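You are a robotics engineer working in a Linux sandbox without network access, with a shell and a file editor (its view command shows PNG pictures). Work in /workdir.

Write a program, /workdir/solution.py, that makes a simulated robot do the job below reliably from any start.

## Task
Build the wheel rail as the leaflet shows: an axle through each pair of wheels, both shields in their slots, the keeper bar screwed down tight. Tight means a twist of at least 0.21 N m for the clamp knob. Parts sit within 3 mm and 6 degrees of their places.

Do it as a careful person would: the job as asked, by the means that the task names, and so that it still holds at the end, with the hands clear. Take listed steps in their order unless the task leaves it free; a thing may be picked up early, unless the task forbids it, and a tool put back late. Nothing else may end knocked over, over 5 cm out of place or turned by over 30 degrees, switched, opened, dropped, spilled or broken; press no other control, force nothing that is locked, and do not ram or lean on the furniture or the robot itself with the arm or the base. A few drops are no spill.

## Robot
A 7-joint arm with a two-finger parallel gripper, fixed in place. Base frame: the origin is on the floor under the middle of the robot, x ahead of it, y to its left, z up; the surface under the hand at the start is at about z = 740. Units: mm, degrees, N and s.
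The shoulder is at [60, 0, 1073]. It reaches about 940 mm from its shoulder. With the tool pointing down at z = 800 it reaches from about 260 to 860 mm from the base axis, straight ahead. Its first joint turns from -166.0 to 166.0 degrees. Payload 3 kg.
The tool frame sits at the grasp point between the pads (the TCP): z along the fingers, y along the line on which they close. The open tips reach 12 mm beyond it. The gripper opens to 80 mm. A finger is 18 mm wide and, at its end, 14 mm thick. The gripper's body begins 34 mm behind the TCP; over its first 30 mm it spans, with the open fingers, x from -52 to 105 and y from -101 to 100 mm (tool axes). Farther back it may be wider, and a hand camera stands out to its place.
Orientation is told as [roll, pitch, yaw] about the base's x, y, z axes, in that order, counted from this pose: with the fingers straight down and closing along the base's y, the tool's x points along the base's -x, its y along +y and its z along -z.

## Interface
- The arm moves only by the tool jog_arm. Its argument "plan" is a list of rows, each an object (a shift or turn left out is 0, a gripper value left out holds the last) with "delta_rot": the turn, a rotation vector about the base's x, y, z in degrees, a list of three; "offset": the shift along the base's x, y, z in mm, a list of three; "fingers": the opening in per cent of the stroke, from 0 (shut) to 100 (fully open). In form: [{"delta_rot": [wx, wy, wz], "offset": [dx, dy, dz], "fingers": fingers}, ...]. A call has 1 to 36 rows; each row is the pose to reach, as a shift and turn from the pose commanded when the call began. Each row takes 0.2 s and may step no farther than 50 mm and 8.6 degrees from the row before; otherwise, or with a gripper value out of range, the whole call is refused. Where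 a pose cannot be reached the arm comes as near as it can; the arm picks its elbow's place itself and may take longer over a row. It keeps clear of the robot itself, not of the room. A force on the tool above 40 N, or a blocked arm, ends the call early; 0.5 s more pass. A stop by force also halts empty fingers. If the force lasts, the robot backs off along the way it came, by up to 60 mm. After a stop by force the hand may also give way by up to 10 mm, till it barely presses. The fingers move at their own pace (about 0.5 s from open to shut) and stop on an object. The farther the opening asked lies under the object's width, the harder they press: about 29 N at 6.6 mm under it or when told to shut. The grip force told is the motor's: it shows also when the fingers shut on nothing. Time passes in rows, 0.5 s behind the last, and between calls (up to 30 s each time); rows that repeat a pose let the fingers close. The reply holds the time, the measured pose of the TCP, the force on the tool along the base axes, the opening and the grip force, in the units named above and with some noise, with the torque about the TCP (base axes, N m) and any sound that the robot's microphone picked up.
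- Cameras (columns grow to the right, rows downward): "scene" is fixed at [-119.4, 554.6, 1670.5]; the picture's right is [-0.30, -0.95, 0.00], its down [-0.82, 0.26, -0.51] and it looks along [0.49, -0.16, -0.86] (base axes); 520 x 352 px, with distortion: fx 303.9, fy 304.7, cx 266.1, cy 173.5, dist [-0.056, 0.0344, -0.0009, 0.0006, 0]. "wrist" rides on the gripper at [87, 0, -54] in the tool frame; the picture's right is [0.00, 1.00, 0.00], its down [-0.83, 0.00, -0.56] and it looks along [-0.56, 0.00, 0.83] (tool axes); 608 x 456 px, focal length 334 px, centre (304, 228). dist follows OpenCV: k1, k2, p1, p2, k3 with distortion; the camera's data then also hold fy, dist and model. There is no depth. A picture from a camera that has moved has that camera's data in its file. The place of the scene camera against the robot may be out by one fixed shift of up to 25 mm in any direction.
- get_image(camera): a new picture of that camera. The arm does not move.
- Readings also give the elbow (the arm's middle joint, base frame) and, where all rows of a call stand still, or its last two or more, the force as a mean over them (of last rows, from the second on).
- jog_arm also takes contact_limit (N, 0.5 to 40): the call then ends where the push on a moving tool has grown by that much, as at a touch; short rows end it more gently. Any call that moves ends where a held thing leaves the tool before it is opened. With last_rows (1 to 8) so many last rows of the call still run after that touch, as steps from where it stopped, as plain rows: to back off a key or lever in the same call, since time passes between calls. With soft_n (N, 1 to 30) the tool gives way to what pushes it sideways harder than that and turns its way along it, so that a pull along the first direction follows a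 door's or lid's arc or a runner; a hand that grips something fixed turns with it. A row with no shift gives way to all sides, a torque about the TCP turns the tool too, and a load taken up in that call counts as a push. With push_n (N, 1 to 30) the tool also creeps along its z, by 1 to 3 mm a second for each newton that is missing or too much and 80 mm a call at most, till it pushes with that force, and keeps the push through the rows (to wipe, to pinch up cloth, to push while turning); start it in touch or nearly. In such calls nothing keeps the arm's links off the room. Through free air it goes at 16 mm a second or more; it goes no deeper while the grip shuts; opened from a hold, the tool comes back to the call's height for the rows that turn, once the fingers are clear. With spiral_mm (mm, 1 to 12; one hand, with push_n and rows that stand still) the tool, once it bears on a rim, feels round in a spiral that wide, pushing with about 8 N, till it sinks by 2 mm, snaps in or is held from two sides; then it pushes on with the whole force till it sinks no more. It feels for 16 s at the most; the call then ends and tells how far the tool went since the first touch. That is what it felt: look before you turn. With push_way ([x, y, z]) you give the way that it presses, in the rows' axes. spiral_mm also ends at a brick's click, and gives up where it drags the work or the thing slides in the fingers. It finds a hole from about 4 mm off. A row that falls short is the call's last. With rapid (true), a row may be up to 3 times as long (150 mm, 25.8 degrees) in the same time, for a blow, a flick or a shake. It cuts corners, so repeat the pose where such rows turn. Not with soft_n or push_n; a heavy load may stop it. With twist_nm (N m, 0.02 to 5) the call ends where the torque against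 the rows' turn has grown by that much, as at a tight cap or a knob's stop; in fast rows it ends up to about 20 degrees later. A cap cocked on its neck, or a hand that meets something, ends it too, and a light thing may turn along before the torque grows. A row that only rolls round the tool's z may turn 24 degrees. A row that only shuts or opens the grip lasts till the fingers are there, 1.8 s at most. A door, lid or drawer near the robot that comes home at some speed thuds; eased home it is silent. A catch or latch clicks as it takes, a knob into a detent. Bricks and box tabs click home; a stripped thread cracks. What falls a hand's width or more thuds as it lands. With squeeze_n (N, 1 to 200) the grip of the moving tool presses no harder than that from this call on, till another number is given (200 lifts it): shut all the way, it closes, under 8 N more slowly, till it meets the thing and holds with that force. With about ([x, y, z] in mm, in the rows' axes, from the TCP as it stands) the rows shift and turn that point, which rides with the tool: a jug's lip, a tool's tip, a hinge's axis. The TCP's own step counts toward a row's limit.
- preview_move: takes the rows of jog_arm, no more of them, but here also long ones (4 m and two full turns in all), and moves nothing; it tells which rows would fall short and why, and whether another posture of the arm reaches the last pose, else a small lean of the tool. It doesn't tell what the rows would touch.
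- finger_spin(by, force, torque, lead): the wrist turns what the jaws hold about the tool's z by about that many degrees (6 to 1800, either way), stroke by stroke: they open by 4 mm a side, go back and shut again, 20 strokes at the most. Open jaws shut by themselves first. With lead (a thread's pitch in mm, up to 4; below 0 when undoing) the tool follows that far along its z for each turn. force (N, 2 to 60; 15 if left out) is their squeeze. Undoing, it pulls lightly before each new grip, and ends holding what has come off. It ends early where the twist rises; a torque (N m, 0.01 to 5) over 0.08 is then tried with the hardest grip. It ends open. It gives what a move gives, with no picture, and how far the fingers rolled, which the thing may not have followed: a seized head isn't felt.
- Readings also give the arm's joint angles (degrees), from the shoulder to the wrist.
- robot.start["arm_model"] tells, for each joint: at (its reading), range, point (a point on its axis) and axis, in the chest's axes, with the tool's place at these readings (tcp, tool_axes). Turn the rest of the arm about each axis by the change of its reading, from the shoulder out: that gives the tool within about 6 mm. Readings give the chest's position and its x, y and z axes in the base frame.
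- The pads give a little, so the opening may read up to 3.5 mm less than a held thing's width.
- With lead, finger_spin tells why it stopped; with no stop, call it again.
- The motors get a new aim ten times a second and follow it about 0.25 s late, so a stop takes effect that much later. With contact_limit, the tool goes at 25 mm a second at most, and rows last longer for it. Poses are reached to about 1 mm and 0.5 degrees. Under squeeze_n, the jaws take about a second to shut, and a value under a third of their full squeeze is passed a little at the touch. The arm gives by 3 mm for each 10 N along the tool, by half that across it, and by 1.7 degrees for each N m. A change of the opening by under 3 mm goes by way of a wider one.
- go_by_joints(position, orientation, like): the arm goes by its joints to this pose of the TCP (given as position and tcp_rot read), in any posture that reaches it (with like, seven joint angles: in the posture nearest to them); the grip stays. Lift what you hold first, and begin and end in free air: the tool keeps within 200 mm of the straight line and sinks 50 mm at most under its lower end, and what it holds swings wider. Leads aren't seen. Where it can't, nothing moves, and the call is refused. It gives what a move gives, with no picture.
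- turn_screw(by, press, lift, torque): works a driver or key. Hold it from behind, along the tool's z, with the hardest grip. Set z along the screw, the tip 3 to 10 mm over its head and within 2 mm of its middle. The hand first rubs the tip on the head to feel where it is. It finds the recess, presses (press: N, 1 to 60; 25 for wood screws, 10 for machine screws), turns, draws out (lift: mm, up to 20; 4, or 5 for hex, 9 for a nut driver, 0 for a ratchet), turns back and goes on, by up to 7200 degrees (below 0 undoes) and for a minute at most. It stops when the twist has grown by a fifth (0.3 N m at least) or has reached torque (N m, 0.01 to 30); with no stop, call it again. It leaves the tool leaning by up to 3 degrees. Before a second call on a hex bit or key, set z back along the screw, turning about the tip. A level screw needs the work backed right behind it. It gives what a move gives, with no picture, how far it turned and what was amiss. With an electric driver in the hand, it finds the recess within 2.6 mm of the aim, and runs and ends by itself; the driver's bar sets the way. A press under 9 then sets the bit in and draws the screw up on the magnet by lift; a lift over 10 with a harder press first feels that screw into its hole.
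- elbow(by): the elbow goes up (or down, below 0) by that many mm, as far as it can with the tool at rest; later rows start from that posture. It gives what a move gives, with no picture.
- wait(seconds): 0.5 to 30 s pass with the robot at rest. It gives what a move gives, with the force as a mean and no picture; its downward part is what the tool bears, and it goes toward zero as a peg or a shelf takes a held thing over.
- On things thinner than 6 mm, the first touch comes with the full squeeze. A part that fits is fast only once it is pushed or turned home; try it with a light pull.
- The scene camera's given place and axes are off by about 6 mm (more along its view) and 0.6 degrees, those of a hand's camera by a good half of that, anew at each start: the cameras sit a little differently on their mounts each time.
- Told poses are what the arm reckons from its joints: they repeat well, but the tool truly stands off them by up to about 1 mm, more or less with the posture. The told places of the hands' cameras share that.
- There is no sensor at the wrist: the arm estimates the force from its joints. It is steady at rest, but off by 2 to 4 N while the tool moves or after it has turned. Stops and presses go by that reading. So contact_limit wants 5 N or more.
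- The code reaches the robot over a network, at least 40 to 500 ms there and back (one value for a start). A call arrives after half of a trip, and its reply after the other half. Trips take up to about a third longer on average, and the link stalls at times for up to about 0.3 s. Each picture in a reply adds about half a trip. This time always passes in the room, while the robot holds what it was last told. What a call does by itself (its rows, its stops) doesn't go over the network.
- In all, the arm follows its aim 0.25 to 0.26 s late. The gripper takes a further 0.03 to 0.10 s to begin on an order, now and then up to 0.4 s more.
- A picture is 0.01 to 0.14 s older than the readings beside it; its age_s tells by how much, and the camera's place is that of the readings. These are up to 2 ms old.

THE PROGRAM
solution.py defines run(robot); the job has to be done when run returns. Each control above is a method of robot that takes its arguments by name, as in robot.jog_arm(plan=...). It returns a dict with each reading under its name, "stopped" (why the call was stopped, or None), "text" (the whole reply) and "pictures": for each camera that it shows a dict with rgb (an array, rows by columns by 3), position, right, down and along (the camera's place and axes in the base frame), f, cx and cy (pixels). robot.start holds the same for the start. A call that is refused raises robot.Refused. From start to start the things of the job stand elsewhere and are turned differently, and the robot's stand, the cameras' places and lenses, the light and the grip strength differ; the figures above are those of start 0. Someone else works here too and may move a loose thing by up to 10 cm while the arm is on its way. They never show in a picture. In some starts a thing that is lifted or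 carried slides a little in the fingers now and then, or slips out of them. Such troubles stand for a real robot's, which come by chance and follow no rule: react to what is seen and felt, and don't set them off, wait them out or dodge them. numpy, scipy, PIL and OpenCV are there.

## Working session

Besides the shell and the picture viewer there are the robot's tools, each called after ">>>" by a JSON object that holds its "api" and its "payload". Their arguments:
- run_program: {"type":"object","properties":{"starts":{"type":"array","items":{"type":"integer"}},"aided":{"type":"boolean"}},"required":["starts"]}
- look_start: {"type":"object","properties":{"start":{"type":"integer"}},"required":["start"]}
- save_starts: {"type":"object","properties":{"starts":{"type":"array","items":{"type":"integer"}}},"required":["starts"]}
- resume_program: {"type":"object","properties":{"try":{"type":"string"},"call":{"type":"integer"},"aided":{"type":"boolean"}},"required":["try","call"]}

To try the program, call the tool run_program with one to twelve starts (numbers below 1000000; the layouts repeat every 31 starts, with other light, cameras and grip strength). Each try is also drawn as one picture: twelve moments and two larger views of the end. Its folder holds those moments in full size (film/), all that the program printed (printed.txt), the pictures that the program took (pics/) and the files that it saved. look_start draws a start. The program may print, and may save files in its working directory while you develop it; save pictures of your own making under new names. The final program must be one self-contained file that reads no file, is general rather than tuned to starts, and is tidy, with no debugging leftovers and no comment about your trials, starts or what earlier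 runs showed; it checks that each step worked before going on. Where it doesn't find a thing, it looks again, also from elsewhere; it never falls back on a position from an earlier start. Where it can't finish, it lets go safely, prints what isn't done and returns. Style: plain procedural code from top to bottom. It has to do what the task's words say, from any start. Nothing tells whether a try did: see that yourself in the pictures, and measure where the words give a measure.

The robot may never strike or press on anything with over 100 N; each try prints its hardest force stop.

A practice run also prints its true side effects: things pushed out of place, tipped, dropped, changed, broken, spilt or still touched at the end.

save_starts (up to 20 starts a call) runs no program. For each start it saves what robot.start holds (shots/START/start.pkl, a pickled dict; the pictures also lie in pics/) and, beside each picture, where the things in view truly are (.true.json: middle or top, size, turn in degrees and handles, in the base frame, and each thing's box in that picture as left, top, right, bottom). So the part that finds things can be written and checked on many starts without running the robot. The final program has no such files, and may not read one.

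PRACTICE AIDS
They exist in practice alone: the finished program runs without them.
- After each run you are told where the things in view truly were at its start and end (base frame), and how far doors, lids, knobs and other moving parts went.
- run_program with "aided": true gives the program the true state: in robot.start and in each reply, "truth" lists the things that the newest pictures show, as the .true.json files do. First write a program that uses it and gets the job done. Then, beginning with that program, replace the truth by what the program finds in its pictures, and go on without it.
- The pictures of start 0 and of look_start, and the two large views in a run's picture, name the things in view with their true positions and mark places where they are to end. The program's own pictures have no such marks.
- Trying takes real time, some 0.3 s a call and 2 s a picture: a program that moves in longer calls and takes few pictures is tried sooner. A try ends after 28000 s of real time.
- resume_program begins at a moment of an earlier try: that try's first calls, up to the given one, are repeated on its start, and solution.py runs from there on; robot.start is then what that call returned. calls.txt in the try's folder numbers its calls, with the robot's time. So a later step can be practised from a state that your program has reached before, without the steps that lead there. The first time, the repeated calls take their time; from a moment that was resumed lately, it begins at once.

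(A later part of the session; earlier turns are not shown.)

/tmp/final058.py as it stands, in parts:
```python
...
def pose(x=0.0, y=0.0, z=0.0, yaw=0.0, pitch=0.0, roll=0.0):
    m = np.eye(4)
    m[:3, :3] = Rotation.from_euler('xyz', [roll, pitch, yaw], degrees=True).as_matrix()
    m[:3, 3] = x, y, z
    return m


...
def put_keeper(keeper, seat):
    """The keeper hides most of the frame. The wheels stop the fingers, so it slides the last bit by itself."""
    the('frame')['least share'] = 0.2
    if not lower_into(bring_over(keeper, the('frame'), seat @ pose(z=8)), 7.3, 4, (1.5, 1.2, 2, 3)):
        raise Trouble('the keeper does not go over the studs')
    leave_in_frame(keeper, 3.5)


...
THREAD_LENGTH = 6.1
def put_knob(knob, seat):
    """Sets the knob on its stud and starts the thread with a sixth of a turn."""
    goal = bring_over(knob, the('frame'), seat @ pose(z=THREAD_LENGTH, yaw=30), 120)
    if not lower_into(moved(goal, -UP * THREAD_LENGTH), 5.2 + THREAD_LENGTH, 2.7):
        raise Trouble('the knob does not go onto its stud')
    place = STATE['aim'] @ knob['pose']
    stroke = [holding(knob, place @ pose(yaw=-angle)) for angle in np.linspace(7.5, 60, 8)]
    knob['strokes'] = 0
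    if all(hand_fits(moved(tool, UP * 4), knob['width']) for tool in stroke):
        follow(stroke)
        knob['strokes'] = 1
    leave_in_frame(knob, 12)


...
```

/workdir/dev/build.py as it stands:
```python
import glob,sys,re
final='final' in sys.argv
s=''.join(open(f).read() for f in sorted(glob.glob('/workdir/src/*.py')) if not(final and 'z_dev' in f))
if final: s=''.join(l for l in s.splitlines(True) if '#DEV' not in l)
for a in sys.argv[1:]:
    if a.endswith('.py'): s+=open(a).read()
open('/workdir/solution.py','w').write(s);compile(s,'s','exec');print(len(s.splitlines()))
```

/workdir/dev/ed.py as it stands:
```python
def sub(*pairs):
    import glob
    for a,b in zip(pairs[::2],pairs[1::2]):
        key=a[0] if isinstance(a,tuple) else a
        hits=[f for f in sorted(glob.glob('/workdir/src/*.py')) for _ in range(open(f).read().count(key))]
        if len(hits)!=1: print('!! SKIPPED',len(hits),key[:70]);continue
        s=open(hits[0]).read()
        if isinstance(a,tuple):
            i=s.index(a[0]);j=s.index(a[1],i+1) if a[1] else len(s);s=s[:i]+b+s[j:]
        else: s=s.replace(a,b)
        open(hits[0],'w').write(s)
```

```bash
cd /workdir && sed -n 275,365p src/e_work.py
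```

```text
            places = (way @ pose(z=least + z) @ lie for z in np.arange(0, 40, 0.5))
            place = next(place for place in places if not too_near((shape, place), board, -0.2))
            if all_clear([(shape, place)], [part, the(rack)], 5):
                yield place


def resting_places(part):
    """Free places for the held part: standing or lying on the bench. A long part lies on a perch instead."""
    shape, lies, bare = SHAPES[part['kind']], LIES, STATE['bare spots']
    if part['kind'] in PERCH_LIES:
        lies = lies[:1]
        yield from free_perches(part)
    spots = [pose(x, y) for x, y, _ in bare[np.argsort(
        norm(bare[:, :2] - TOOL['pose'][:2, 3], axis=1) / 20 - bare[:, 2].clip(0, 90))]]
    spots = [spot for spot in spots if 380 < distance_out(spot) < 780 and over_bench(spot @ DOWN, 70)]
    for lie, spot, yaw in product(lies, spots[:80], range(0, 360, 20)):
        place = spot @ pose(z=STATE['bench'] - lowest_point([(shape, lie)]), yaw=yaw) @ lie
        ends = apply(place, grid(np.linspace(-1, 1, 7) * shape['high'][0], 0, 0))
        room = (bare[:, 2] - norm(ends[:, None, :2] - bare[:, :2], axis=2)).max(axis=1).min()
        lean = min(lean_of(holding(part, way)) for way in ways_round(place))
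        if room > 20 and lean < 60 and all_clear([(shape, place)], [part], 25):
            yield place


def better_place(part):
    """A place for the held part where it can be had with a better grip, or else with any."""
    for most in (LAY, np.inf):
        for place in resting_places(part):
            place = best_way_round(part, place, tool_numbers(TOOL['pose'])[3])
            if place is not None and best_grip(part, place, most):
                return place
    raise Trouble(f"there is no place to set the {part['kind']} down")


def set_aside(part):
    """Lays the held part down gently; it is looked for again afterwards, as it may settle."""
    place = better_place(part)
    travel(raised(holding(part, place)))
    measure_held(part, snap())
    goal = holding(part, place)
    descend(moved(goal, UP * 30))
    for force in (8, 12):
        if height_over(goal) > 1.5:
            feel(moved(goal, -UP * 4), force, 3)
            log('bench', force, height_over(goal))  #DEV
    let_go(part, None, 10)
    lose(part)


def set_down(part):
    if not set_in_rack(part):
        set_aside(part)
    move(STATE['aim'] @ pose(z=-30))


def slants(tool):
    """The pose, and the same with the hand leant to or from the robot and the shut fingers as low."""
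    leant = [tool_pose(*tool_numbers(tool)[:5], lean) for lean in (0, -7, -13, -20, 8, 16)]
    return [moved(way, UP * (lowest_point(finger_bodies(tool, 0)) - lowest_point(finger_bodies(way, 0))))
            for way in leant if within_reach(way)]


def pushes(part, way):
    """Poses of the shut fingers just behind the part, from which to push it that way."""
    body = bodies([part])[0]
    middle = np.mean(bounds(body), axis=0)
    behind = pose(*middle[:2], max(middle[2] + 5, floor_under(pose(*middle)) + 13), heading(way))

    def touches(tool, ahead, margin):
        return any(too_near(finger, body, margin) for finger in finger_bodies(moved(tool, ahead * way), 0))

    for aside, yaw in product((0, 6, -6), range(0, 360, 90)):
        upright = behind @ pose(y=aside, yaw=yaw) @ DOWN
        first = next(ahead for ahead in range(0, -300, -10) if not touches(upright, ahead - 20, 3))
        for tool in slants(moved(upright, first * way)):
            ahead = next(ahead for ahead in range(-4, -300, -3) if not touches(tool, ahead, 3))
            if touches(tool, ahead + 12, -1.5):
                yield moved(tool, ahead * way)


def presses(part):
    """Poses of the shut fingers on top of the part, from which to drag it. An axle wants them upright."""
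    lying, shape = where(part), SHAPES[part['kind']]
    points = apply(lying, shape['edges'][:, 0])
    top = pose(*points.mean(axis=0)[:2], points[:, 2].max() + 11, heading(lying[:3, 0]))
    for x, y, yaw in product((0, 0.5, -0.5, 0.85, -0.85), (0, 7, -7), range(0, 360, 30)):
        tool = top @ pose(x * shape['high'][0], y, yaw=yaw) @ DOWN
        yield from [tool] if part['kind'] == 'axle' else slants(tool)


def shoves(part):
```

```bash
cd /workdir && grep -n "lowered\|TROUBLE\|DONE\|rim\|held\|calibrate\|pads\|gripped" runs/059_start173/log.txt | cut -c1-200 | tail -70
```

```text
246:216 gripped wheel 19.80 [0.30 0.56 0.22] [763.3 83.9 799.3 29.6 -0.00 -0.00] 20.00 True
251:222 held wheel 0.77 [-0.10 -0.13 -0.94] [0.02 -0.00 -0.03]
256:228 lowered 0 -0.20
262:231 ==== DONE 7 wheel
270:240 gripped wheel 19.80 [-0.44 -0.13 -0.48] [795.6 80.0 799.3 33.6 0.00 -0.00] 20.00 True
275:246 held wheel 0.75 [-0.27 -0.02 -0.72] [-0.02 0.00 0.00]
280:252 lowered 0 -0.42
286:255 ==== DONE 8 wheel
295:266 gripped axle 6.90 [1.00 -0.05 0.74] [636.9 28.9 765.3 16.5 -0.00 -0.00] 8.00 True
303:272 held axle 0.62 [-0.00 0.00 -0.38] [-0.00 -0.50 0.01]
320:292 ==== DONE 9 axle
329:302 gripped axle 6.90 [0.09 -0.45 -0.36] [650.6 25.1 765.3 20.0 -0.00 -0.00] 8.00 True
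337:308 held axle 0.78 [0.00 0.10 -0.58] [0.00 -0.46 0.04]
354:329 ==== DONE 10 axle
363:338 gripped axle 6.90 [0.10 -0.06 -0.17] [667.4 21.5 765.3 23.6 -0.00 -0.00] 8.00 True
371:344 held axle 0.76 [0.00 0.04 -0.55] [0.00 -0.50 0.05]
388:365 ==== DONE 11 axle
397:374 gripped axle 6.70 [0.72 0.26 -0.06] [685.2 18.1 765.3 26.8 -0.00 -0.00] 8.00 True
405:380 held axle 0.71 [0.00 0.00 -0.75] [-0.00 -0.68 0.02]
422:400 ==== DONE 12 axle
436:414 gripped shield 3.20 [0.02 -0.10 0.14] [463.9 53.5 787.3 85.9 -0.00 -0.00] 3.80 True
443:423 rim -0.11
449:435 lowered 1.80 4.29
452:443 lowered 1.20 3.79
455:451 lowered 2 3.89
458:460 lowered 3 3.69
459:460 TROUBLE the shield does not go into its slots [496.8 573.0 806.3 -179.8 -0.30 -30.7] 3.20
466:468 rim -0.21
471:472 lowered 0 15.79
475:476 lowered 0 0.09
502:497 gripped shield 3.20 [-0.05 0.29 0.54] [464.0 53.6 787.3 85.8 -0.00 -0.00] 3.80 True
504:498 TROUBLE the shield has slipped out of the fingers [335.1 373.3 807.1 180.0 0.00 -40.6] 0.00
548:531 gripped shield 3.20 [0.47 0.59 -0.19] [463.6 54.0 787.6 85.3 -0.00 0.00] 3.80 True
555:541 rim 0.12
561:553 lowered 1.80 -1.18
568:559 ==== DONE 13 shield
582:572 gripped shield 3.20 [-0.16 -0.33 -0.07] [422.7 54.2 787.3 85.3 -0.00 0.00] 3.80 True
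589:581 rim -0.30
595:593 lowered 1.80 -1.20
602:599 ==== DONE 14 shield
612:612 gripped keeper 15.90 [-0.31 0.06 -0.20] [507.8 53.2 781.6 86.2 0.10 0.22] 16.00 True
617:616 held keeper 0.92 [0.00 -0.04 0.06] [-0.00 1.02 0.01]
623:623 lowered 1.50 10.79
626:631 lowered 1.20 10.79
629:635 lowered 2 10.59
632:644 lowered 3 2.79
638:650 ==== DONE 15 keeper
650:664 gripped knob 24.60 [0.04 -0.44 0.22] [662.7 10.9 763.2 74.2 -0.11 -0.02] 25.98 True
655:670 held knob 0.46 [-0.00 -0.03 -1.17] [-0.00 -0.00 0.00]
660:674 lowered 0 8.98
663:682 lowered 1.20 9.08
666:691 lowered 2 8.98
669:699 lowered 3 8.78
670:699 TROUBLE the knob does not go onto its stud [315.8 621.6 801.9 -179.9 -0.00 -0.50] 24.60
675:702 held knob 0.49 [-0.00 -0.03 0.02] [-0.00 -0.00 -0.00]
680:705 lowered 0 14.76
683:714 lowered 1.20 9.16
686:722 lowered 2 8.76
689:729 lowered 3 8.76
690:729 TROUBLE the knob does not go onto its stud [315.0 620.2 801.9 180.0 -0.10 -0.20] 24.60
695:732 held knob 0.37 [0.00 0.01 0.47] [-0.00 -0.00 -0.01]
700:738 lowered 0 5.00
716:753 gripped knob 24.80 [0.33 -0.41 0.20] [498.0 53.7 766.9 25.9 0.03 0.02] 25.98 True
721:760 held knob 0.51 [-0.00 -0.03 -1.80] [-0.00 -0.00 -0.00]
726:764 lowered 0 7.92
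803:912 ==== DONE 16 knob
815:925 gripped knob 24.80 [0.22 -0.06 0.33] [761.5 32.7 761.5 47.2 0.00 -0.12] 25.98 True
820:931 held knob 0.50 [-0.00 -0.02 -1.84] [-0.00 0.00 0.01]
825:936 lowered 0 7.55
902:1088 ==== DONE 17 knob
```

```bash
cd /workdir && cat src/d_find.py | head -330
```

```text
# ---------------------------------------------------------------- finding everything

# Stops from which to look over the bench: distance, bearing and sideways lean.
SURVEYS = (((450, 0, 0), (630, -32, -12), (630, -12, 0), (630, 12, 0), (630, 34, 12)),
           ((640, 55, 8), (660, 28, 0), (560, 0, 0), (660, -25, 0), (560, -42, -10), (430, -40, -8), (430, 50, 8)))
OUT_OF_SIGHT = pose(z=5000)
# The turn after which a thing looks the same again, where that is not half a turn.
YAW_SPANS = {'axle board': 360, 'shield tray': 360, 'knob': 1}
# For each part: the rack on which it can stand ready, and its slots there.
RACKS = {'wheel': ('wheel tray', [pose(*slot) for slot in WHEEL_SLOTS]),
         'axle': ('axle board', [pose(*slot, yaw=90) for slot in AXLE_SLOTS]),
         'shield': ('shield tray', [pose(*slot) for slot in SHIELD_SLOTS]),
         'keeper': ('shield tray', [pose(0, y, 5.2) for y in (65, 20, -18)]),
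         'knob': ('shield tray', [pose(x, 55, 5.2) for x in (-140, 0, 140)])}
# How a part can rest on something flat: upright, or on one of its sides.
LIES = pose(), pose(roll=90), pose(pitch=90)
# Places on the frame where a fallen part comes to rest and is hard to make out.
NOOKS = {'axle': [pose(x, y, 53, yaw=90) for x in (-64, 0, 64) for y in (-20, 0, 20)]}
# Changes of pose that leave most of a part's outline where it was.
LOOK_ALIKES = {'knob': [pose(yaw=20), pose(yaw=-20)], 'axle': [pose(x) for x in (3, -3, 6, -6)],
               'shield': [pose(x) for x in (6, -6, 12, -12, 18, -18, 24, -24)]}
# How far a part may be from its seat, along the seat's axes, and yet be in it or on its way in.
PLAY = {'wheel': (4, 5, 4), 'axle': (60, 3, 3), 'shield': (3, 3, 3), 'keeper': (3, 3, 3), 'knob': (3, 3, 8)}


def begin(robot):
    THINGS.clear()
    note(robot.start)
    wrist, scene = (robot.start['pictures'][name] for name in ('wrist', 'scene'))
    eye = pose(*wrist['position'])
    eye[:3, :3] = camera_axes(wrist)
    mount = inv(TOOL['pose']) @ eye
    spot = np.add(scene['position'], np.multiply(scene['along'], (BENCH_Z - scene['position'][2]) / scene['along'][2]))
    STATE.update({'robot': robot, 'aim': TOOL['pose'], 'told mount': mount, 'mount': mount,
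                  'bench': BENCH_Z, 'bench middle': pose(*spot), 'bench size': (np.inf, np.inf),
                  'bearing': heading(spot - SHOULDER), 'mishaps': 0, 'missed': [],
                  'chance': np.random.default_rng(0)})


def survey(stops):
    views = []
    for radius, bearing, lean in stops:
        tool = tool_pose(radius, STATE['bearing'] + bearing, 1100, 0, lean, 20)
        if over_bench(tool):
            travel(tool, 80)
            views.append(snap())
            views[-1]['fingers'] += bodies(held())
    return views


def marks_of(thing):
    """The thing's own marks, and some on top of each part that it bears."""
    marks = list(SHAPES[thing['kind']]['marks'])
    for part in THINGS:
        if part['on'] is thing and not part['lost']:
            for colour, points in SHAPES[part['kind']]['marks']:
                top = points[points[:, 2] > points[:, 2].max() - 2]
                marks.append((colour, apply(part['pose'], top[::len(top) // 10 + 1]) - 3 * UP))
    return [(colour, np.c_[points[:, :2], 4 * np.round(points[:, 2] / 4)]) for colour, points in marks]


def locate(thing, views):
    """Looks for a lost thing in the views, where it was last seen and wherever its colours show."""
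    kind = thing['kind']
    alike = tuple(BOARD_TOPS) if kind == 'leaflet' else ('leaflet', kind)
    yaws = STATE['bearing'] - 180 + np.arange(0, YAW_SPANS.get(kind, 180), 3)
    height = -SHAPES[kind]['low'][2]
    guesses, fits = [thing['pose']], []
    for score, place in likely_places(marks_of(thing), views, bodies(things(*alike)), STATE['bench'] + height, yaws):
        if score > 0.5:
            if kind in GRIPS:
                place[2, 3] = floor_under(place) + height
            guesses.append(place)
    thing['lost'] = False
    for thing['pose'] in guesses:
        share = fit(thing, views, level(8, 30 if kind == 'knob' else 4))
        colour = colour_share(thing, views)
        if share > 0.3 and colour > 0.5:
            fits.append((share + colour, thing['pose']))
        log('locate', kind, share, colour, where(thing))  #DEV
    thing.update({'lost': not fits, 'least share': 0.3})
    thing['pose'] = max(fits, key=lambda result: result[0], default=(0, guesses[0]))[1]


def righted(kind, place):
    """Of the poses in which a part fills the same room, the most upright one."""
    up = place[2, :3]
    if kind == 'wheel':
        return place @ pose(pitch=heading(up[[2, 0]]))
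    if kind == 'axle':
        return place @ pose(roll=-heading(up[[2, 1]]))
    return place @ pose(roll=180) if kind == 'shield' and up[2] < 0 else place


def any_way(kind, shift):
    """The spread for a part that may lie in any way: so much at each of its ends."""
    half = (SHAPES[kind]['high'] - SHAPES[kind]['low']) / 2
    return np.r_[[shift] * 3, np.degrees(shift / np.sqrt(half @ half - half ** 2)).clip(0, 15)]


def free_slots(part):
    """The slots of the part's rack that no other part takes up, the nearest first."""
    rack, slots = RACKS[part['kind']]
    others = [inv(where(the(rack))) @ where(other) for other in things(part['kind'])
              if other is not part and known(other)]
    slots = [slot for slot in slots if all(norm((other - slot)[:3, 3]) > 25 for other in others)]
    return sorted(slots, key=lambda slot: distance_out(where(the(rack)) @ slot))


def laid_down(kind, place, lie):
    """The pose of a part that lies in that way on what is under the place, and its spread."""
    height, up = floor_under(place) - lowest_point([(SHAPES[kind], lie)]), abs(lie[2, :3])
    spread = any_way(kind, 2.5 if kind == 'axle' else 8) * np.r_[1 - up, up].clip(0.05)
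    return pose(*place[:2, 3], height, heading(place[:3, 0])) @ lie, spread


def can_rest(part):
    """Whether the part, where it is taken to be, neither floats nor sticks in something."""
    body = bodies([part])
    gap = lowest_point(body) - STATE['bench']
    return gap > -3 and all_clear(body, [part], -2.5) and (gap < 4 or not all_clear(body, [part], 4))


def sits_in(part, seat, play=3.0):
    """Whether the part's ends and top are within the play of where the seat would have them."""
    size = SHAPES[part['kind']]['high'] * [part['kind'] != 'knob', 0, 1]
    points = grid(both(size[0]), 0, (0, size[2]))
    return any((abs(apply(inv(way) @ where(part), points) - points) < play).all() for way in ways_round(seat))


def with_boss(place, views):
    """Of a knob's two poses with the head there, the one whose boss shows more brass, else the upright one."""
    def brass(way):
        points = apply(way, lathe(2, [(3, 5)], count=6))
        return 2 * way[2, 2] + sum(coloured(view, 'brass', points[in_sight(view, points, [])]).sum() for view in views)

    return max(place, place @ pose(z=33.5, roll=180), key=brass)


def locate_fallen(part, views, seats):
    """Looks for a part that may lie in any way, or in one of the seats. Returns whether two views show it."""
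    kind, last = part['kind'], where(part)
    part['lost'] = True
    guesses = [place for score, place in likely_poses(kind, views) if score > 0.25]
    if kind == 'knob':
        guesses += [pose(*apply(place, 17 * UP) - 17 * UP) for place in guesses[:1]]
        guesses = [with_boss(place, views) @ pose(yaw=yaw) for place in guesses for yaw in (0, 20, 40)]
    nooks = [where(the('frame')) @ nook for nook in NOOKS.get(kind, [])]
    starts = [(place, any_way(kind, 5)) for place in guesses + seats + nooks + [last]]
    starts += [(place, any_way(kind, 2)) for place in guesses[:2]]
    starts += [laid_down(kind, place, lie) for place, lie in product(guesses[:2], LIES[:2])]
    part.update({'lost': False, 'on': None})
    fits = []
    for part['pose'], first in starts:
        for spread in (first, (20, 0.1, 0.1, 0.01, 0.01, 0.01), 0.4 * first):
            share = fit(part, views, spread, part['pose'][:3, :3])
        part['pose'] = righted(kind, part['pose'])
        seated = any(sits_in(part, seat, PLAY[kind]) for seat in seats)
        trust = 1 if seated or can_rest(part) else 0 if kind == 'axle' else 0.63
        score = trust * share * np.sqrt(colour_share(part, views))
        shown = sorted(len(visible_edges(part, view)[0]) for view in views)[-2]
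        if score > 0.45 and shown > 15:
            fits.append((score, part['pose']))
        log('fallen', kind, share, colour_share(part, views), shown, seated or can_rest(part), part['pose'])  #DEV
    part.update({'pose': max(fits, key=lambda result: result[0], default=(0, last))[1], 'lost': not fits})
    return known(part)


def seek_near(part, place, seats):
    """Looks round the place for a lost part. Returns the views."""
    rack = the(RACKS[part['kind']][0])
    views = look_around(place)
    for thing in filter(known, things(*BOARD_TOPS, 'keeper')):
        if not thing['placed'] and sum(len(visible_edges(thing, view)[0]) for view in views) > 500:
            measure(thing, views, level(5, 2))
    slots = free_slots(part)
    seats = seats + [where(rack) @ slot for slot in slots]
    if len(views) > 1 and locate_fallen(part, views, seats) and norm((where(part) - place)[:2, 3]) > 60:
        views += look_around(where(part))
        locate_fallen(part, views, seats)
    for slot in slots:
        if known(part) and sits_in(part, where(rack) @ slot, (12, 3, 3)):
            along = (inv(where(rack) @ slot) @ where(part))[0, 3]
            part.update({'on': rack, 'pose': slot @ pose(x=along), 'fallen': False})
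    return views


def seek(part, seats):
    """Looks for a part that has fallen or been moved: round its last place, then all over the bench.
    Returns the views that show it."""
    kind, views, tried = part['kind'], [], []
    lose(part)
    for stops in ((), (), SURVEYS[0], (), (), SURVEYS[1], (), (), ()):
        views += survey(stops)
        for score, place in likely_poses(kind, views, tried) if views else [(1, where(part))]:
            on_bench = (2 * abs(inv(STATE['bench middle']) @ place)[:2, 3] < STATE['bench size']).all()
            if score > 0.25 and 200 < distance_out(place) < 920 and (on_bench or not views):
                tried.append(place)
                close = seek_near(part, place, seats)
                if known(part):
                    log('sought', kind, part['fallen'], where(part))  #DEV
                    return close
                views += close
                break
    raise Blocked(f'the {kind} is nowhere to be seen')


def find(needed, views=()):
    """Finds lost things that stand upright, looking from more and more places till the needed ones are known."""
    views, standing = list(views), [thing for thing in THINGS if not thing['on'] and not thing['fallen']]
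    for stops in SURVEYS[bool(views):] + ((),):
        for thing in standing:
            if thing['lost'] and views:
                locate(thing, views)
        missing = [thing['kind'] for thing in needed if not known(thing)]
        if not missing:
            return views
        for thing in standing:
            thing['lost'] |= not views
        views += survey(stops)
    raise Trouble(f'the {missing[0]} is nowhere to be seen')


def map_bench(views):
    """Notes the bench's ends, and bare spots on it: their x and y, and the room round them."""
    wood = np.uint8(plan_map(views, [uncovered(view, []) for view in views], 'wood', BENCH_Z) > 0.45)
    cells = grid(CELL_XS, CELL_YS, 0).reshape(*wood.shape, 3)
    top = cells[cv2.morphologyEx(wood, cv2.MORPH_OPEN, np.ones((9, 9))) > 0]
    middle, (length, width), yaw = cv2.minAreaRect(np.float32(top[:, :2]))
    STATE['bench middle'] = pose(*middle, yaw=yaw + 90 * (width > length))
    STATE['bench size'], STATE['wood'] = (max(length, width), min(length, width)), wood
    room = CELL * cv2.distanceTransform(wood, cv2.DIST_L2, 3)
    STATE['bare spots'] = np.dstack([cells[..., :2], room])[::7, ::7][room[::7, ::7] > 30]
    log('bench', STATE['bench middle'], STATE['bench size'], len(STATE['bare spots']))  #DEV


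def place_camera(views):
    """Measures the camera's place on the hand by the open fingers' dark pads, which stay put in all views."""
    views = [dict(view, tool=np.eye(4), fingers=[]) for view in views]
    pads, axes = {'kind': 'open pads', 'pose': np.eye(4), 'on': None}, STATE['mount'][:3, :3]
    steps = [norm(cv2.morphologyEx(view['tones'], cv2.MORPH_GRADIENT, np.ones((3, 3))), axis=2) for view in views]
    steady = np.log(np.percentile(steps, 25, axis=0) + 5)
    light = np.log(np.median([view['rgb'].mean(axis=2) for view in views], axis=0) + 8)
    shifts = grid(np.arange(-13, 13, 0.5), np.arange(-13, 13, 0.5), np.arange(-18, 18)) @ axes.T

    def mean_at(image, points):
        return np.mean([map_coordinates(image, project(views[0], shifts + point)[0].T[::-1], order=0, mode='nearest')
                        for point in points], axis=0)

    metal, rubber = (grid(8.8, np.outer(SIDES, ys).ravel(), (-5, -1, 3, 8)) for ys in ((50.3, 53), (45.5, 48.3)))
    scores = mean_at(steady, visible_edges(pads, views[0])[0][::2]) + mean_at(light, metal) - mean_at(light, rubber)
    pads['pose'] = pose(*shifts[scores.argmax()])
    log('blobs', inv(STATE['told mount']) @ inv(pads['pose']) @ STATE['mount'])  #DEV
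    for spread in (1.5, 0.8):
        share = fit(pads, views, np.array([0.5, 0.5, 1, 0.001, 0.001, 0.4]) * spread, axes)
        STATE['mount'], pads['pose'] = inv(pads['pose']) @ STATE['mount'], np.eye(4)
        log('pads', share, inv(STATE['told mount']) @ STATE['mount'])  #DEV
    if share < 0.25:
        raise Trouble('the camera does not show the fingers')


def aim_camera():
    """Measures the frame from several sides, and with it how the camera is turned on the hand."""
    frame = the('frame')
    views = [look_down_on(frame, 275)]
    fit(frame, views, level(8, 2))
    for x, y, z, yaw, pitch in ((-70, -20, 135, 25, 0), (90, -30, 120, 90, -15), (60, 0, 135, 180, 0)):
        tool = where(frame) @ pose(x, y, z, yaw, pitch) @ DOWN
        if hand_fits(tool, 80, margin=5):
            travel(tool)
            views.append(snap())
    for scale in (1, 0.4):
        share = fit(frame, views, level(3 * scale, scale, 2 * scale, 0.03),
                    mount_spread=np.array([0.2, 0.2, 0.2, 1, 1, 1]) * scale)
        log('calibrate', share, where(frame), inv(STATE['told mount']) @ STATE['mount'])  #DEV
    if share < 0.35:
        raise Trouble('the frame does not show where it was seen')
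    STATE['bench'] = where(frame)[2, 3]


def find_everything():
    """Looks over the bench, calibrates the wrist camera, and finds the frame, the racks and the loose parts."""
    for kind in ('frame', 'wheel tray', 'axle board', 'shield tray', 'leaflet', 'keeper', 'knob', 'knob'):
        add_thing(kind, OUT_OF_SIGHT)
    for kind in ('wheel', 'axle', 'shield'):
        for slot in RACKS[kind][1]:
            add_thing(kind, slot, the(RACKS[kind][0]))
    views = survey(SURVEYS[0])
    balance_colours(views)
    place_camera(views)
    map_bench(views)
    views = find(things(*BOARD_TOPS), views)
    aim_camera()
    for thing in THINGS:
        if known(thing) and not thing['on'] and thing['kind'] != 'frame':
            thing['pose'][2, 3] += STATE['bench'] - BENCH_Z
            loose = thing['kind'] in GRIPS
            fit(thing, views, level(8, 30 if thing['kind'] == 'knob' else 2, 7 if loose else 0.01))


def measure(thing, views, spread):
    """Measures the thing anew; where it doesn't show, it counts as lost."""
    before = where(thing)
    starts = [thing['pose'] @ change for change in [pose()] + LOOK_ALIKES.get(thing['kind'], [])]
    share = best_fit(thing, starts, views, spread, before[:3, :3])
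    log('measure', thing['kind'], share, colour_share(thing, views), inv(before) @ where(thing))  #DEV
    grey = thing['kind'] in (*BOARD_TOPS, 'axle')
    if share < thing['least share'] or not grey and colour_share(thing, views) < 0.3:
        set_place(thing, before, thing['on'])
        lose(thing)
        raise Trouble(f"the {thing['kind']} is not where it should be")
    thing['least share'] = np.clip(0.62 * share, 0.3, 0.45) if thing['kind'] in BOARD_TOPS else 0.3
```

```bash
cd /workdir && sed -n 440,502p runs/059_start173/log.txt | cut -c1-170
```

```text
418 measure frame 0.65 1.00 [0.91 0.43 -0.00 0.00 -0.00 -0.17]
420     . 3  [496.4 578.5 836.4] [-0.34 0.33 -0.11] [-0.05 0.30 0.19] [-0.1, 0.8, 0.2] -0.01 3.20 29.80 [46, 48, 8, 81, -7, 50, -92] 
423     . 13 {'contact_limit': 7} [497.0 578.4 822.4] [0.26 0.23 11.9] [-0.22 -0.18 -0.02] [-0.6, -1.1, 0.8] 0.02 3.20 30.00 [46, 49, 7, 81, -8, 49, -92] ["stopped in row
423 rim -0.11
424     . 2  [496.2 577.9 825.1] [-0.54 -0.27 -0.30] [0.27 -0.13 -0.01] [0.4, -0.2, -1.0] -0.11 3.20 29.90 [46, 48, 8, 82, -8, 49, -92] 
425     . 2  [494.7 573.4 825.2] [0.51 -0.47 -0.20] [0.31 0.32 0.08] [-0.2, 1.2, -0.8] 0.05 3.20 29.80 [46, 48, 8, 83, -7, 48, -92] 
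425 entry [0.69 0.14 -22.6 0.10 -0.43 -0.09]
432     . 31 {'contact_limit': 14} [494.4 573.6 819.1] [0.21 -0.27 0.50] [0.17 0.28 -0.02] [2.4, -2.3, 1.1] -0.13 3.20 30.20 [46, 48, 8, 83, -8, 48, -92] 
435     . 9 {'contact_limit': 7} [496.9 572.4 806.9] [2.71 -1.47 5.29] [0.41 0.49 0.08] [-1.2, -1.2, -0.4] 0.16 3.20 29.70 [45, 50, 8, 83, -8, 47, -92] ["stopped in row 9
435 lowered 1.80 4.29
442     . 31 {'contact_limit': 14} [496.5 573.0 807.0] [2.31 -0.87 2.40] [0.26 0.23 -0.12] [4.5, -2.2, 2.4] -0.04 3.20 30.20 [45, 50, 8, 83, -8, 47, -92] 
443     . 2 {'contact_limit': 7} [496.9 573.0 806.4] [2.71 -0.87 4.79] [0.34 0.18 -0.12] [4.8, -3.5, 6.4] -0.02 3.20 29.90 [45, 50, 8, 83, -8, 47, -92] 
443 lowered 1.20 3.79
450     . 31 {'contact_limit': 14} [496.6 572.9 806.5] [2.41 -0.97 2.40] [0.10 -0.03 -0.01] [3.8, -2.2, 1.3] 0.16 3.20 30.10 [45, 50, 8, 83, -9, 47, -91] 
451     . 2 {'contact_limit': 7} [496.7 573.0 806.5] [2.51 -0.87 4.89] [0.10 -0.03 -0.01] [3.1, -3.9, 6.9] 0.04 3.20 29.60 [45, 50, 8, 82, -9, 47, -91] 
451 lowered 2 3.89
458     . 31 {'contact_limit': 14} [496.7 572.7 806.4] [2.51 -1.17 2.20] [-0.14 -0.23 -0.01] [3.8, -1.8, 2.8] -0.11 3.20 30.00 [45, 50, 9, 83, -9, 47, -91] 
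460     . 2 {'contact_limit': 7} [496.8 573.0 806.3] [2.61 -0.87 4.69] [0.04 -0.33 -0.01] [4.3, -3.2, 6.2] 0.13 3.20 30.10 [45, 50, 9, 83, -9, 47, -91] 
460 lowered 3 3.69
460 TROUBLE the shield does not go into its slots [496.8 573.0 806.3 -179.8 -0.30 -30.7] 3.20
460   pic 54
463     . 11  [334.8 373.1 882.6] [-0.16 -0.30 0.60] [-0.20 -0.23 -0.22] [-0.3, 1.3, 0.0] 0.22 3.20 30.00 [41, 5, 11, 144, -2, 30, -83] 
463   pic 55
463 measure shield tray 0.86 0.93 [-2.33 -0.17 0.00 0.00 0.00 -0.03]
465     . 4  [329.5 371.1 817.9] [-0.33 0.11 0.49] [-0.20 -0.23 -0.20] [-0.9, 1.2, 0.4] 0.02 3.20 30.10 [42, 15, 10, 144, -8, 20, -78] 
468     . 14 {'contact_limit': 7} [329.9 371.8 803.2] [0.07 0.81 11.8] [-0.20 -0.23 -0.10] [1.2, -0.4, 0.9] 0.08 3.20 29.50 [43, 17, 9, 144, -9, 18, -77] ["stopped in row
468 rim -0.21
469     . 2  [329.8 370.6 806.5] [-0.03 -0.39 0.30] [0.20 0.23 -0.10] [0.7, -0.6, -1.8] -0.08 3.20 29.40 [42, 17, 10, 144, -8, 18, -79] 
470     . 2  [333.1 374.6 806.0] [0.01 -0.18 -0.20] [0.20 0.23 -0.10] [1.1, -1.6, -1.7] -0.08 3.20 29.50 [42, 17, 10, 143, -8, 19, -79] 
470 entry [0.13 0.13 -18.6 -0.00 -0.30 0.10]
472     . 10 {'contact_limit': 7} [333.9 374.4 803.2] [0.81 -0.38 16.8] [-0.05 -0.22 -0.20] [0.1, 0.4, 1.7] 0.09 3.20 30.00 [42, 18, 9, 143, -9, 18, -78] ["stopped in row
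472 lowered 0 15.79
473     . 2  [332.5 375.6 805.8] [-1.17 0.14 -0.40] [0.40 0.32 0.40] [0.7, 0.1, -0.3] 0.12 3.20 30.10 [41, 17, 10, 143, -8, 19, -79] 
473 entry [-0.98 0.66 -18.4 0.10 -0.50 -0.40]
476     . 10 {'contact_limit': 7} [333.4 375.3 787.5] [-0.27 -0.16 1.09] [0.08 -0.07 0.30] [-1.4, -0.3, 2.5] -0.12 3.20 30.20 [43, 21, 8, 142, -10, 16, -77] 
476 lowered 0 0.09
478     . 3  [333.7 375.2 787.7] [0.03 -0.26 0.20] [0.10 0.57 0.30] [-1.1, -0.5, 1.4] -0.09 13.30 0.10 [42, 21, 9, 142, -9, 17, -78] 
479     . 3  [333.3 375.0 817.3] [-0.47 -0.37 -0.26] [0.07 0.40 0.21] [-1.2, 0.2, -0.5] -0.02 13.30 0.00 [40, 16, 11, 143, -7, 21, -80] 
483     . 16  [471.7 546.5 938.1] [-0.44 -0.08 -0.39] [0.10 0.17 0.03] [-1.0, 2.7, 1.0] 0.10 80.00 0.10 [50, 41, 3, 74, -3, 79, -4] 
483   pic 56
483 measure frame 0.64 1.00 [1.40 0.25 0.00 -0.00 -0.00 0.06]
483     . fits [0.61 0.42 0.39 0.29 0.23 0.20]
483 axle check [-0.64 -0.06 0.03 -0.00 0.00 -0.00]
483     . fits [0.72 0.47 0.56 0.37 0.48 0.25]
483 axle check [-0.68 -0.13 0.02 0.00 -0.00 -0.00]
483     . fits [0.51 0.19 0.17 0.16 0.16 0.06]
483 axle check [-0.52 -0.13 -0.01 -0.00 0.00 -0.00]
483     . fits [0.71 0.42 0.29 0.30 0.34 0.22]
483 axle check [-0.53 0.09 0.04 -0.00 -0.00 0.00]
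486     . 7  [366.1 411.8 907.3] [-0.23 -0.16 -0.08] [0.15 -0.13 0.00] [-0.9, 3.1, 3.3] 0.12 80.00 0.00 [51, 20, 1, 113, 1, 71, 3] 
486   pic 57
486 measure shield tray 0.64 1.00 [2.21 -0.06 0.00 -0.00 -0.00 0.06]
486     . fits [0.70 0.54 0.58 0.53 0.57 0.51 0.55 0.54 0.54]
486 measure shield 0.70 1.00 [-0.00 0.43 -0.00 -0.00 -0.00 0.12]
491     . 15  [334.9 374.3 882.3] [-0.10 0.67 0.30] [0.09 -0.21 0.02] [0.0, 0.9, 0.2] -0.16 17.20 0.00 [41, 5, 11, 144, -2, 29, -84] 
491   pic 58
491 measure shield tray 0.57 1.00 [-0.01 0.02 0.00 -0.00 -0.00 -0.02]
491     . fits [0.69 0.62 0.63 0.54 0.57 0.56 0.56 0.56 0.55]
491 measure shield 0.69 1.00 [0.00 0.09 -0.00 0.00 -0.00 -0.03]
493     . 4  [335.0 373.7 809.2] [-0.07 -0.01 -0.06] [0.00 0.00 0.07] [-0.5, 1.3, 0.3] 0.02 17.20 0.10 [44, 17, 7, 143, -6, 19, -80] 
495     . 6 {'contact_limit': 9} [335.3 373.9 787.8] [0.23 0.19 0.54] [0.00 0.00 0.07] [0.4, 0.0, 0.4] 0.11 17.20 0.10 [45, 20, 6, 142, -8, 16, -79] 
497     . 2 {'squeeze_n': 200} [335.2 373.9 787.8] [0.13 0.19 0.54] [0.00 0.00 0.07] [0.6, -0.1, 0.5] 0.10 3.20 29.70 [45, 20, 6, 142, -8, 16, -79] 
497 gripped shield 3.20 [-0.05 0.29 0.54] [464.0 53.6 787.3 85.8 -0.00 -0.00] 3.80 True
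```

```bash
cd /workdir && python - <<'E'
exec(open('dev/ed.py').read())
sub("5.2 + THREAD_LENGTH, 2.7)", "5.2 + THREAD_LENGTH, 2)")
sub("seat @ pose(z=8)), 7.3, 4, (1.5", "seat @ pose(z=8)), 7.3, 3.3, (1.5")
E
python dev/build.py final; python dev/lint.py; diff solution.py /tmp/final058.py; cp solution.py /tmp/final060.py; grep -n "DEV\|open(\|log(" solution.py | head
```

```text
1915
undefined set()
never loaded {None, '_', 'run'}
['cx', 'cy', 'offset', 'stopped', 'left the tool', 'out of reach', 'the fingers met something on the way down', 'right', 'down', 'a place to look at is out of reach', 'scene', 's place on the hand by the open fingers', 'nearest', 'the camera does not show the fingers', 'the frame does not show where it was seen', 'something lies in the way', 'the shield does not meet the posts', 'the wheel does not go into its cradle', 'the shield does not go into its slots', 'the keeper does not go over the studs', 'there is no room beside the frame to push the axle in', 'the axle has slid in the fingers', 'the axle does not go into the first wheel', 'the axle does not go into the second wheel', 'the axle does not go home', 'the knob does not go onto its stud', 'the knob does not get tight']
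1658c1658
<     if not lower_into(bring_over(keeper, the('frame'), seat @ pose(z=8)), 7.3, 3.3, (1.5, 1.2, 2, 3)):
---
>     if not lower_into(bring_over(keeper, the('frame'), seat @ pose(z=8)), 7.3, 4, (1.5, 1.2, 2, 3)):
1793c1793
<     if not lower_into(moved(goal, -UP * THREAD_LENGTH), 5.2 + THREAD_LENGTH, 2):
---
>     if not lower_into(moved(goal, -UP * THREAD_LENGTH), 5.2 + THREAD_LENGTH, 2.7):
339:    logs = np.log(cv2.GaussianBlur(view['rgb'], (0, 0), 0.7) + 8)
1165:    steady = np.log(np.percentile(steps, 25, axis=0) + 5)
1166:    light = np.log(np.median([view['rgb'].mean(axis=2) for view in views], axis=0) + 8)
```

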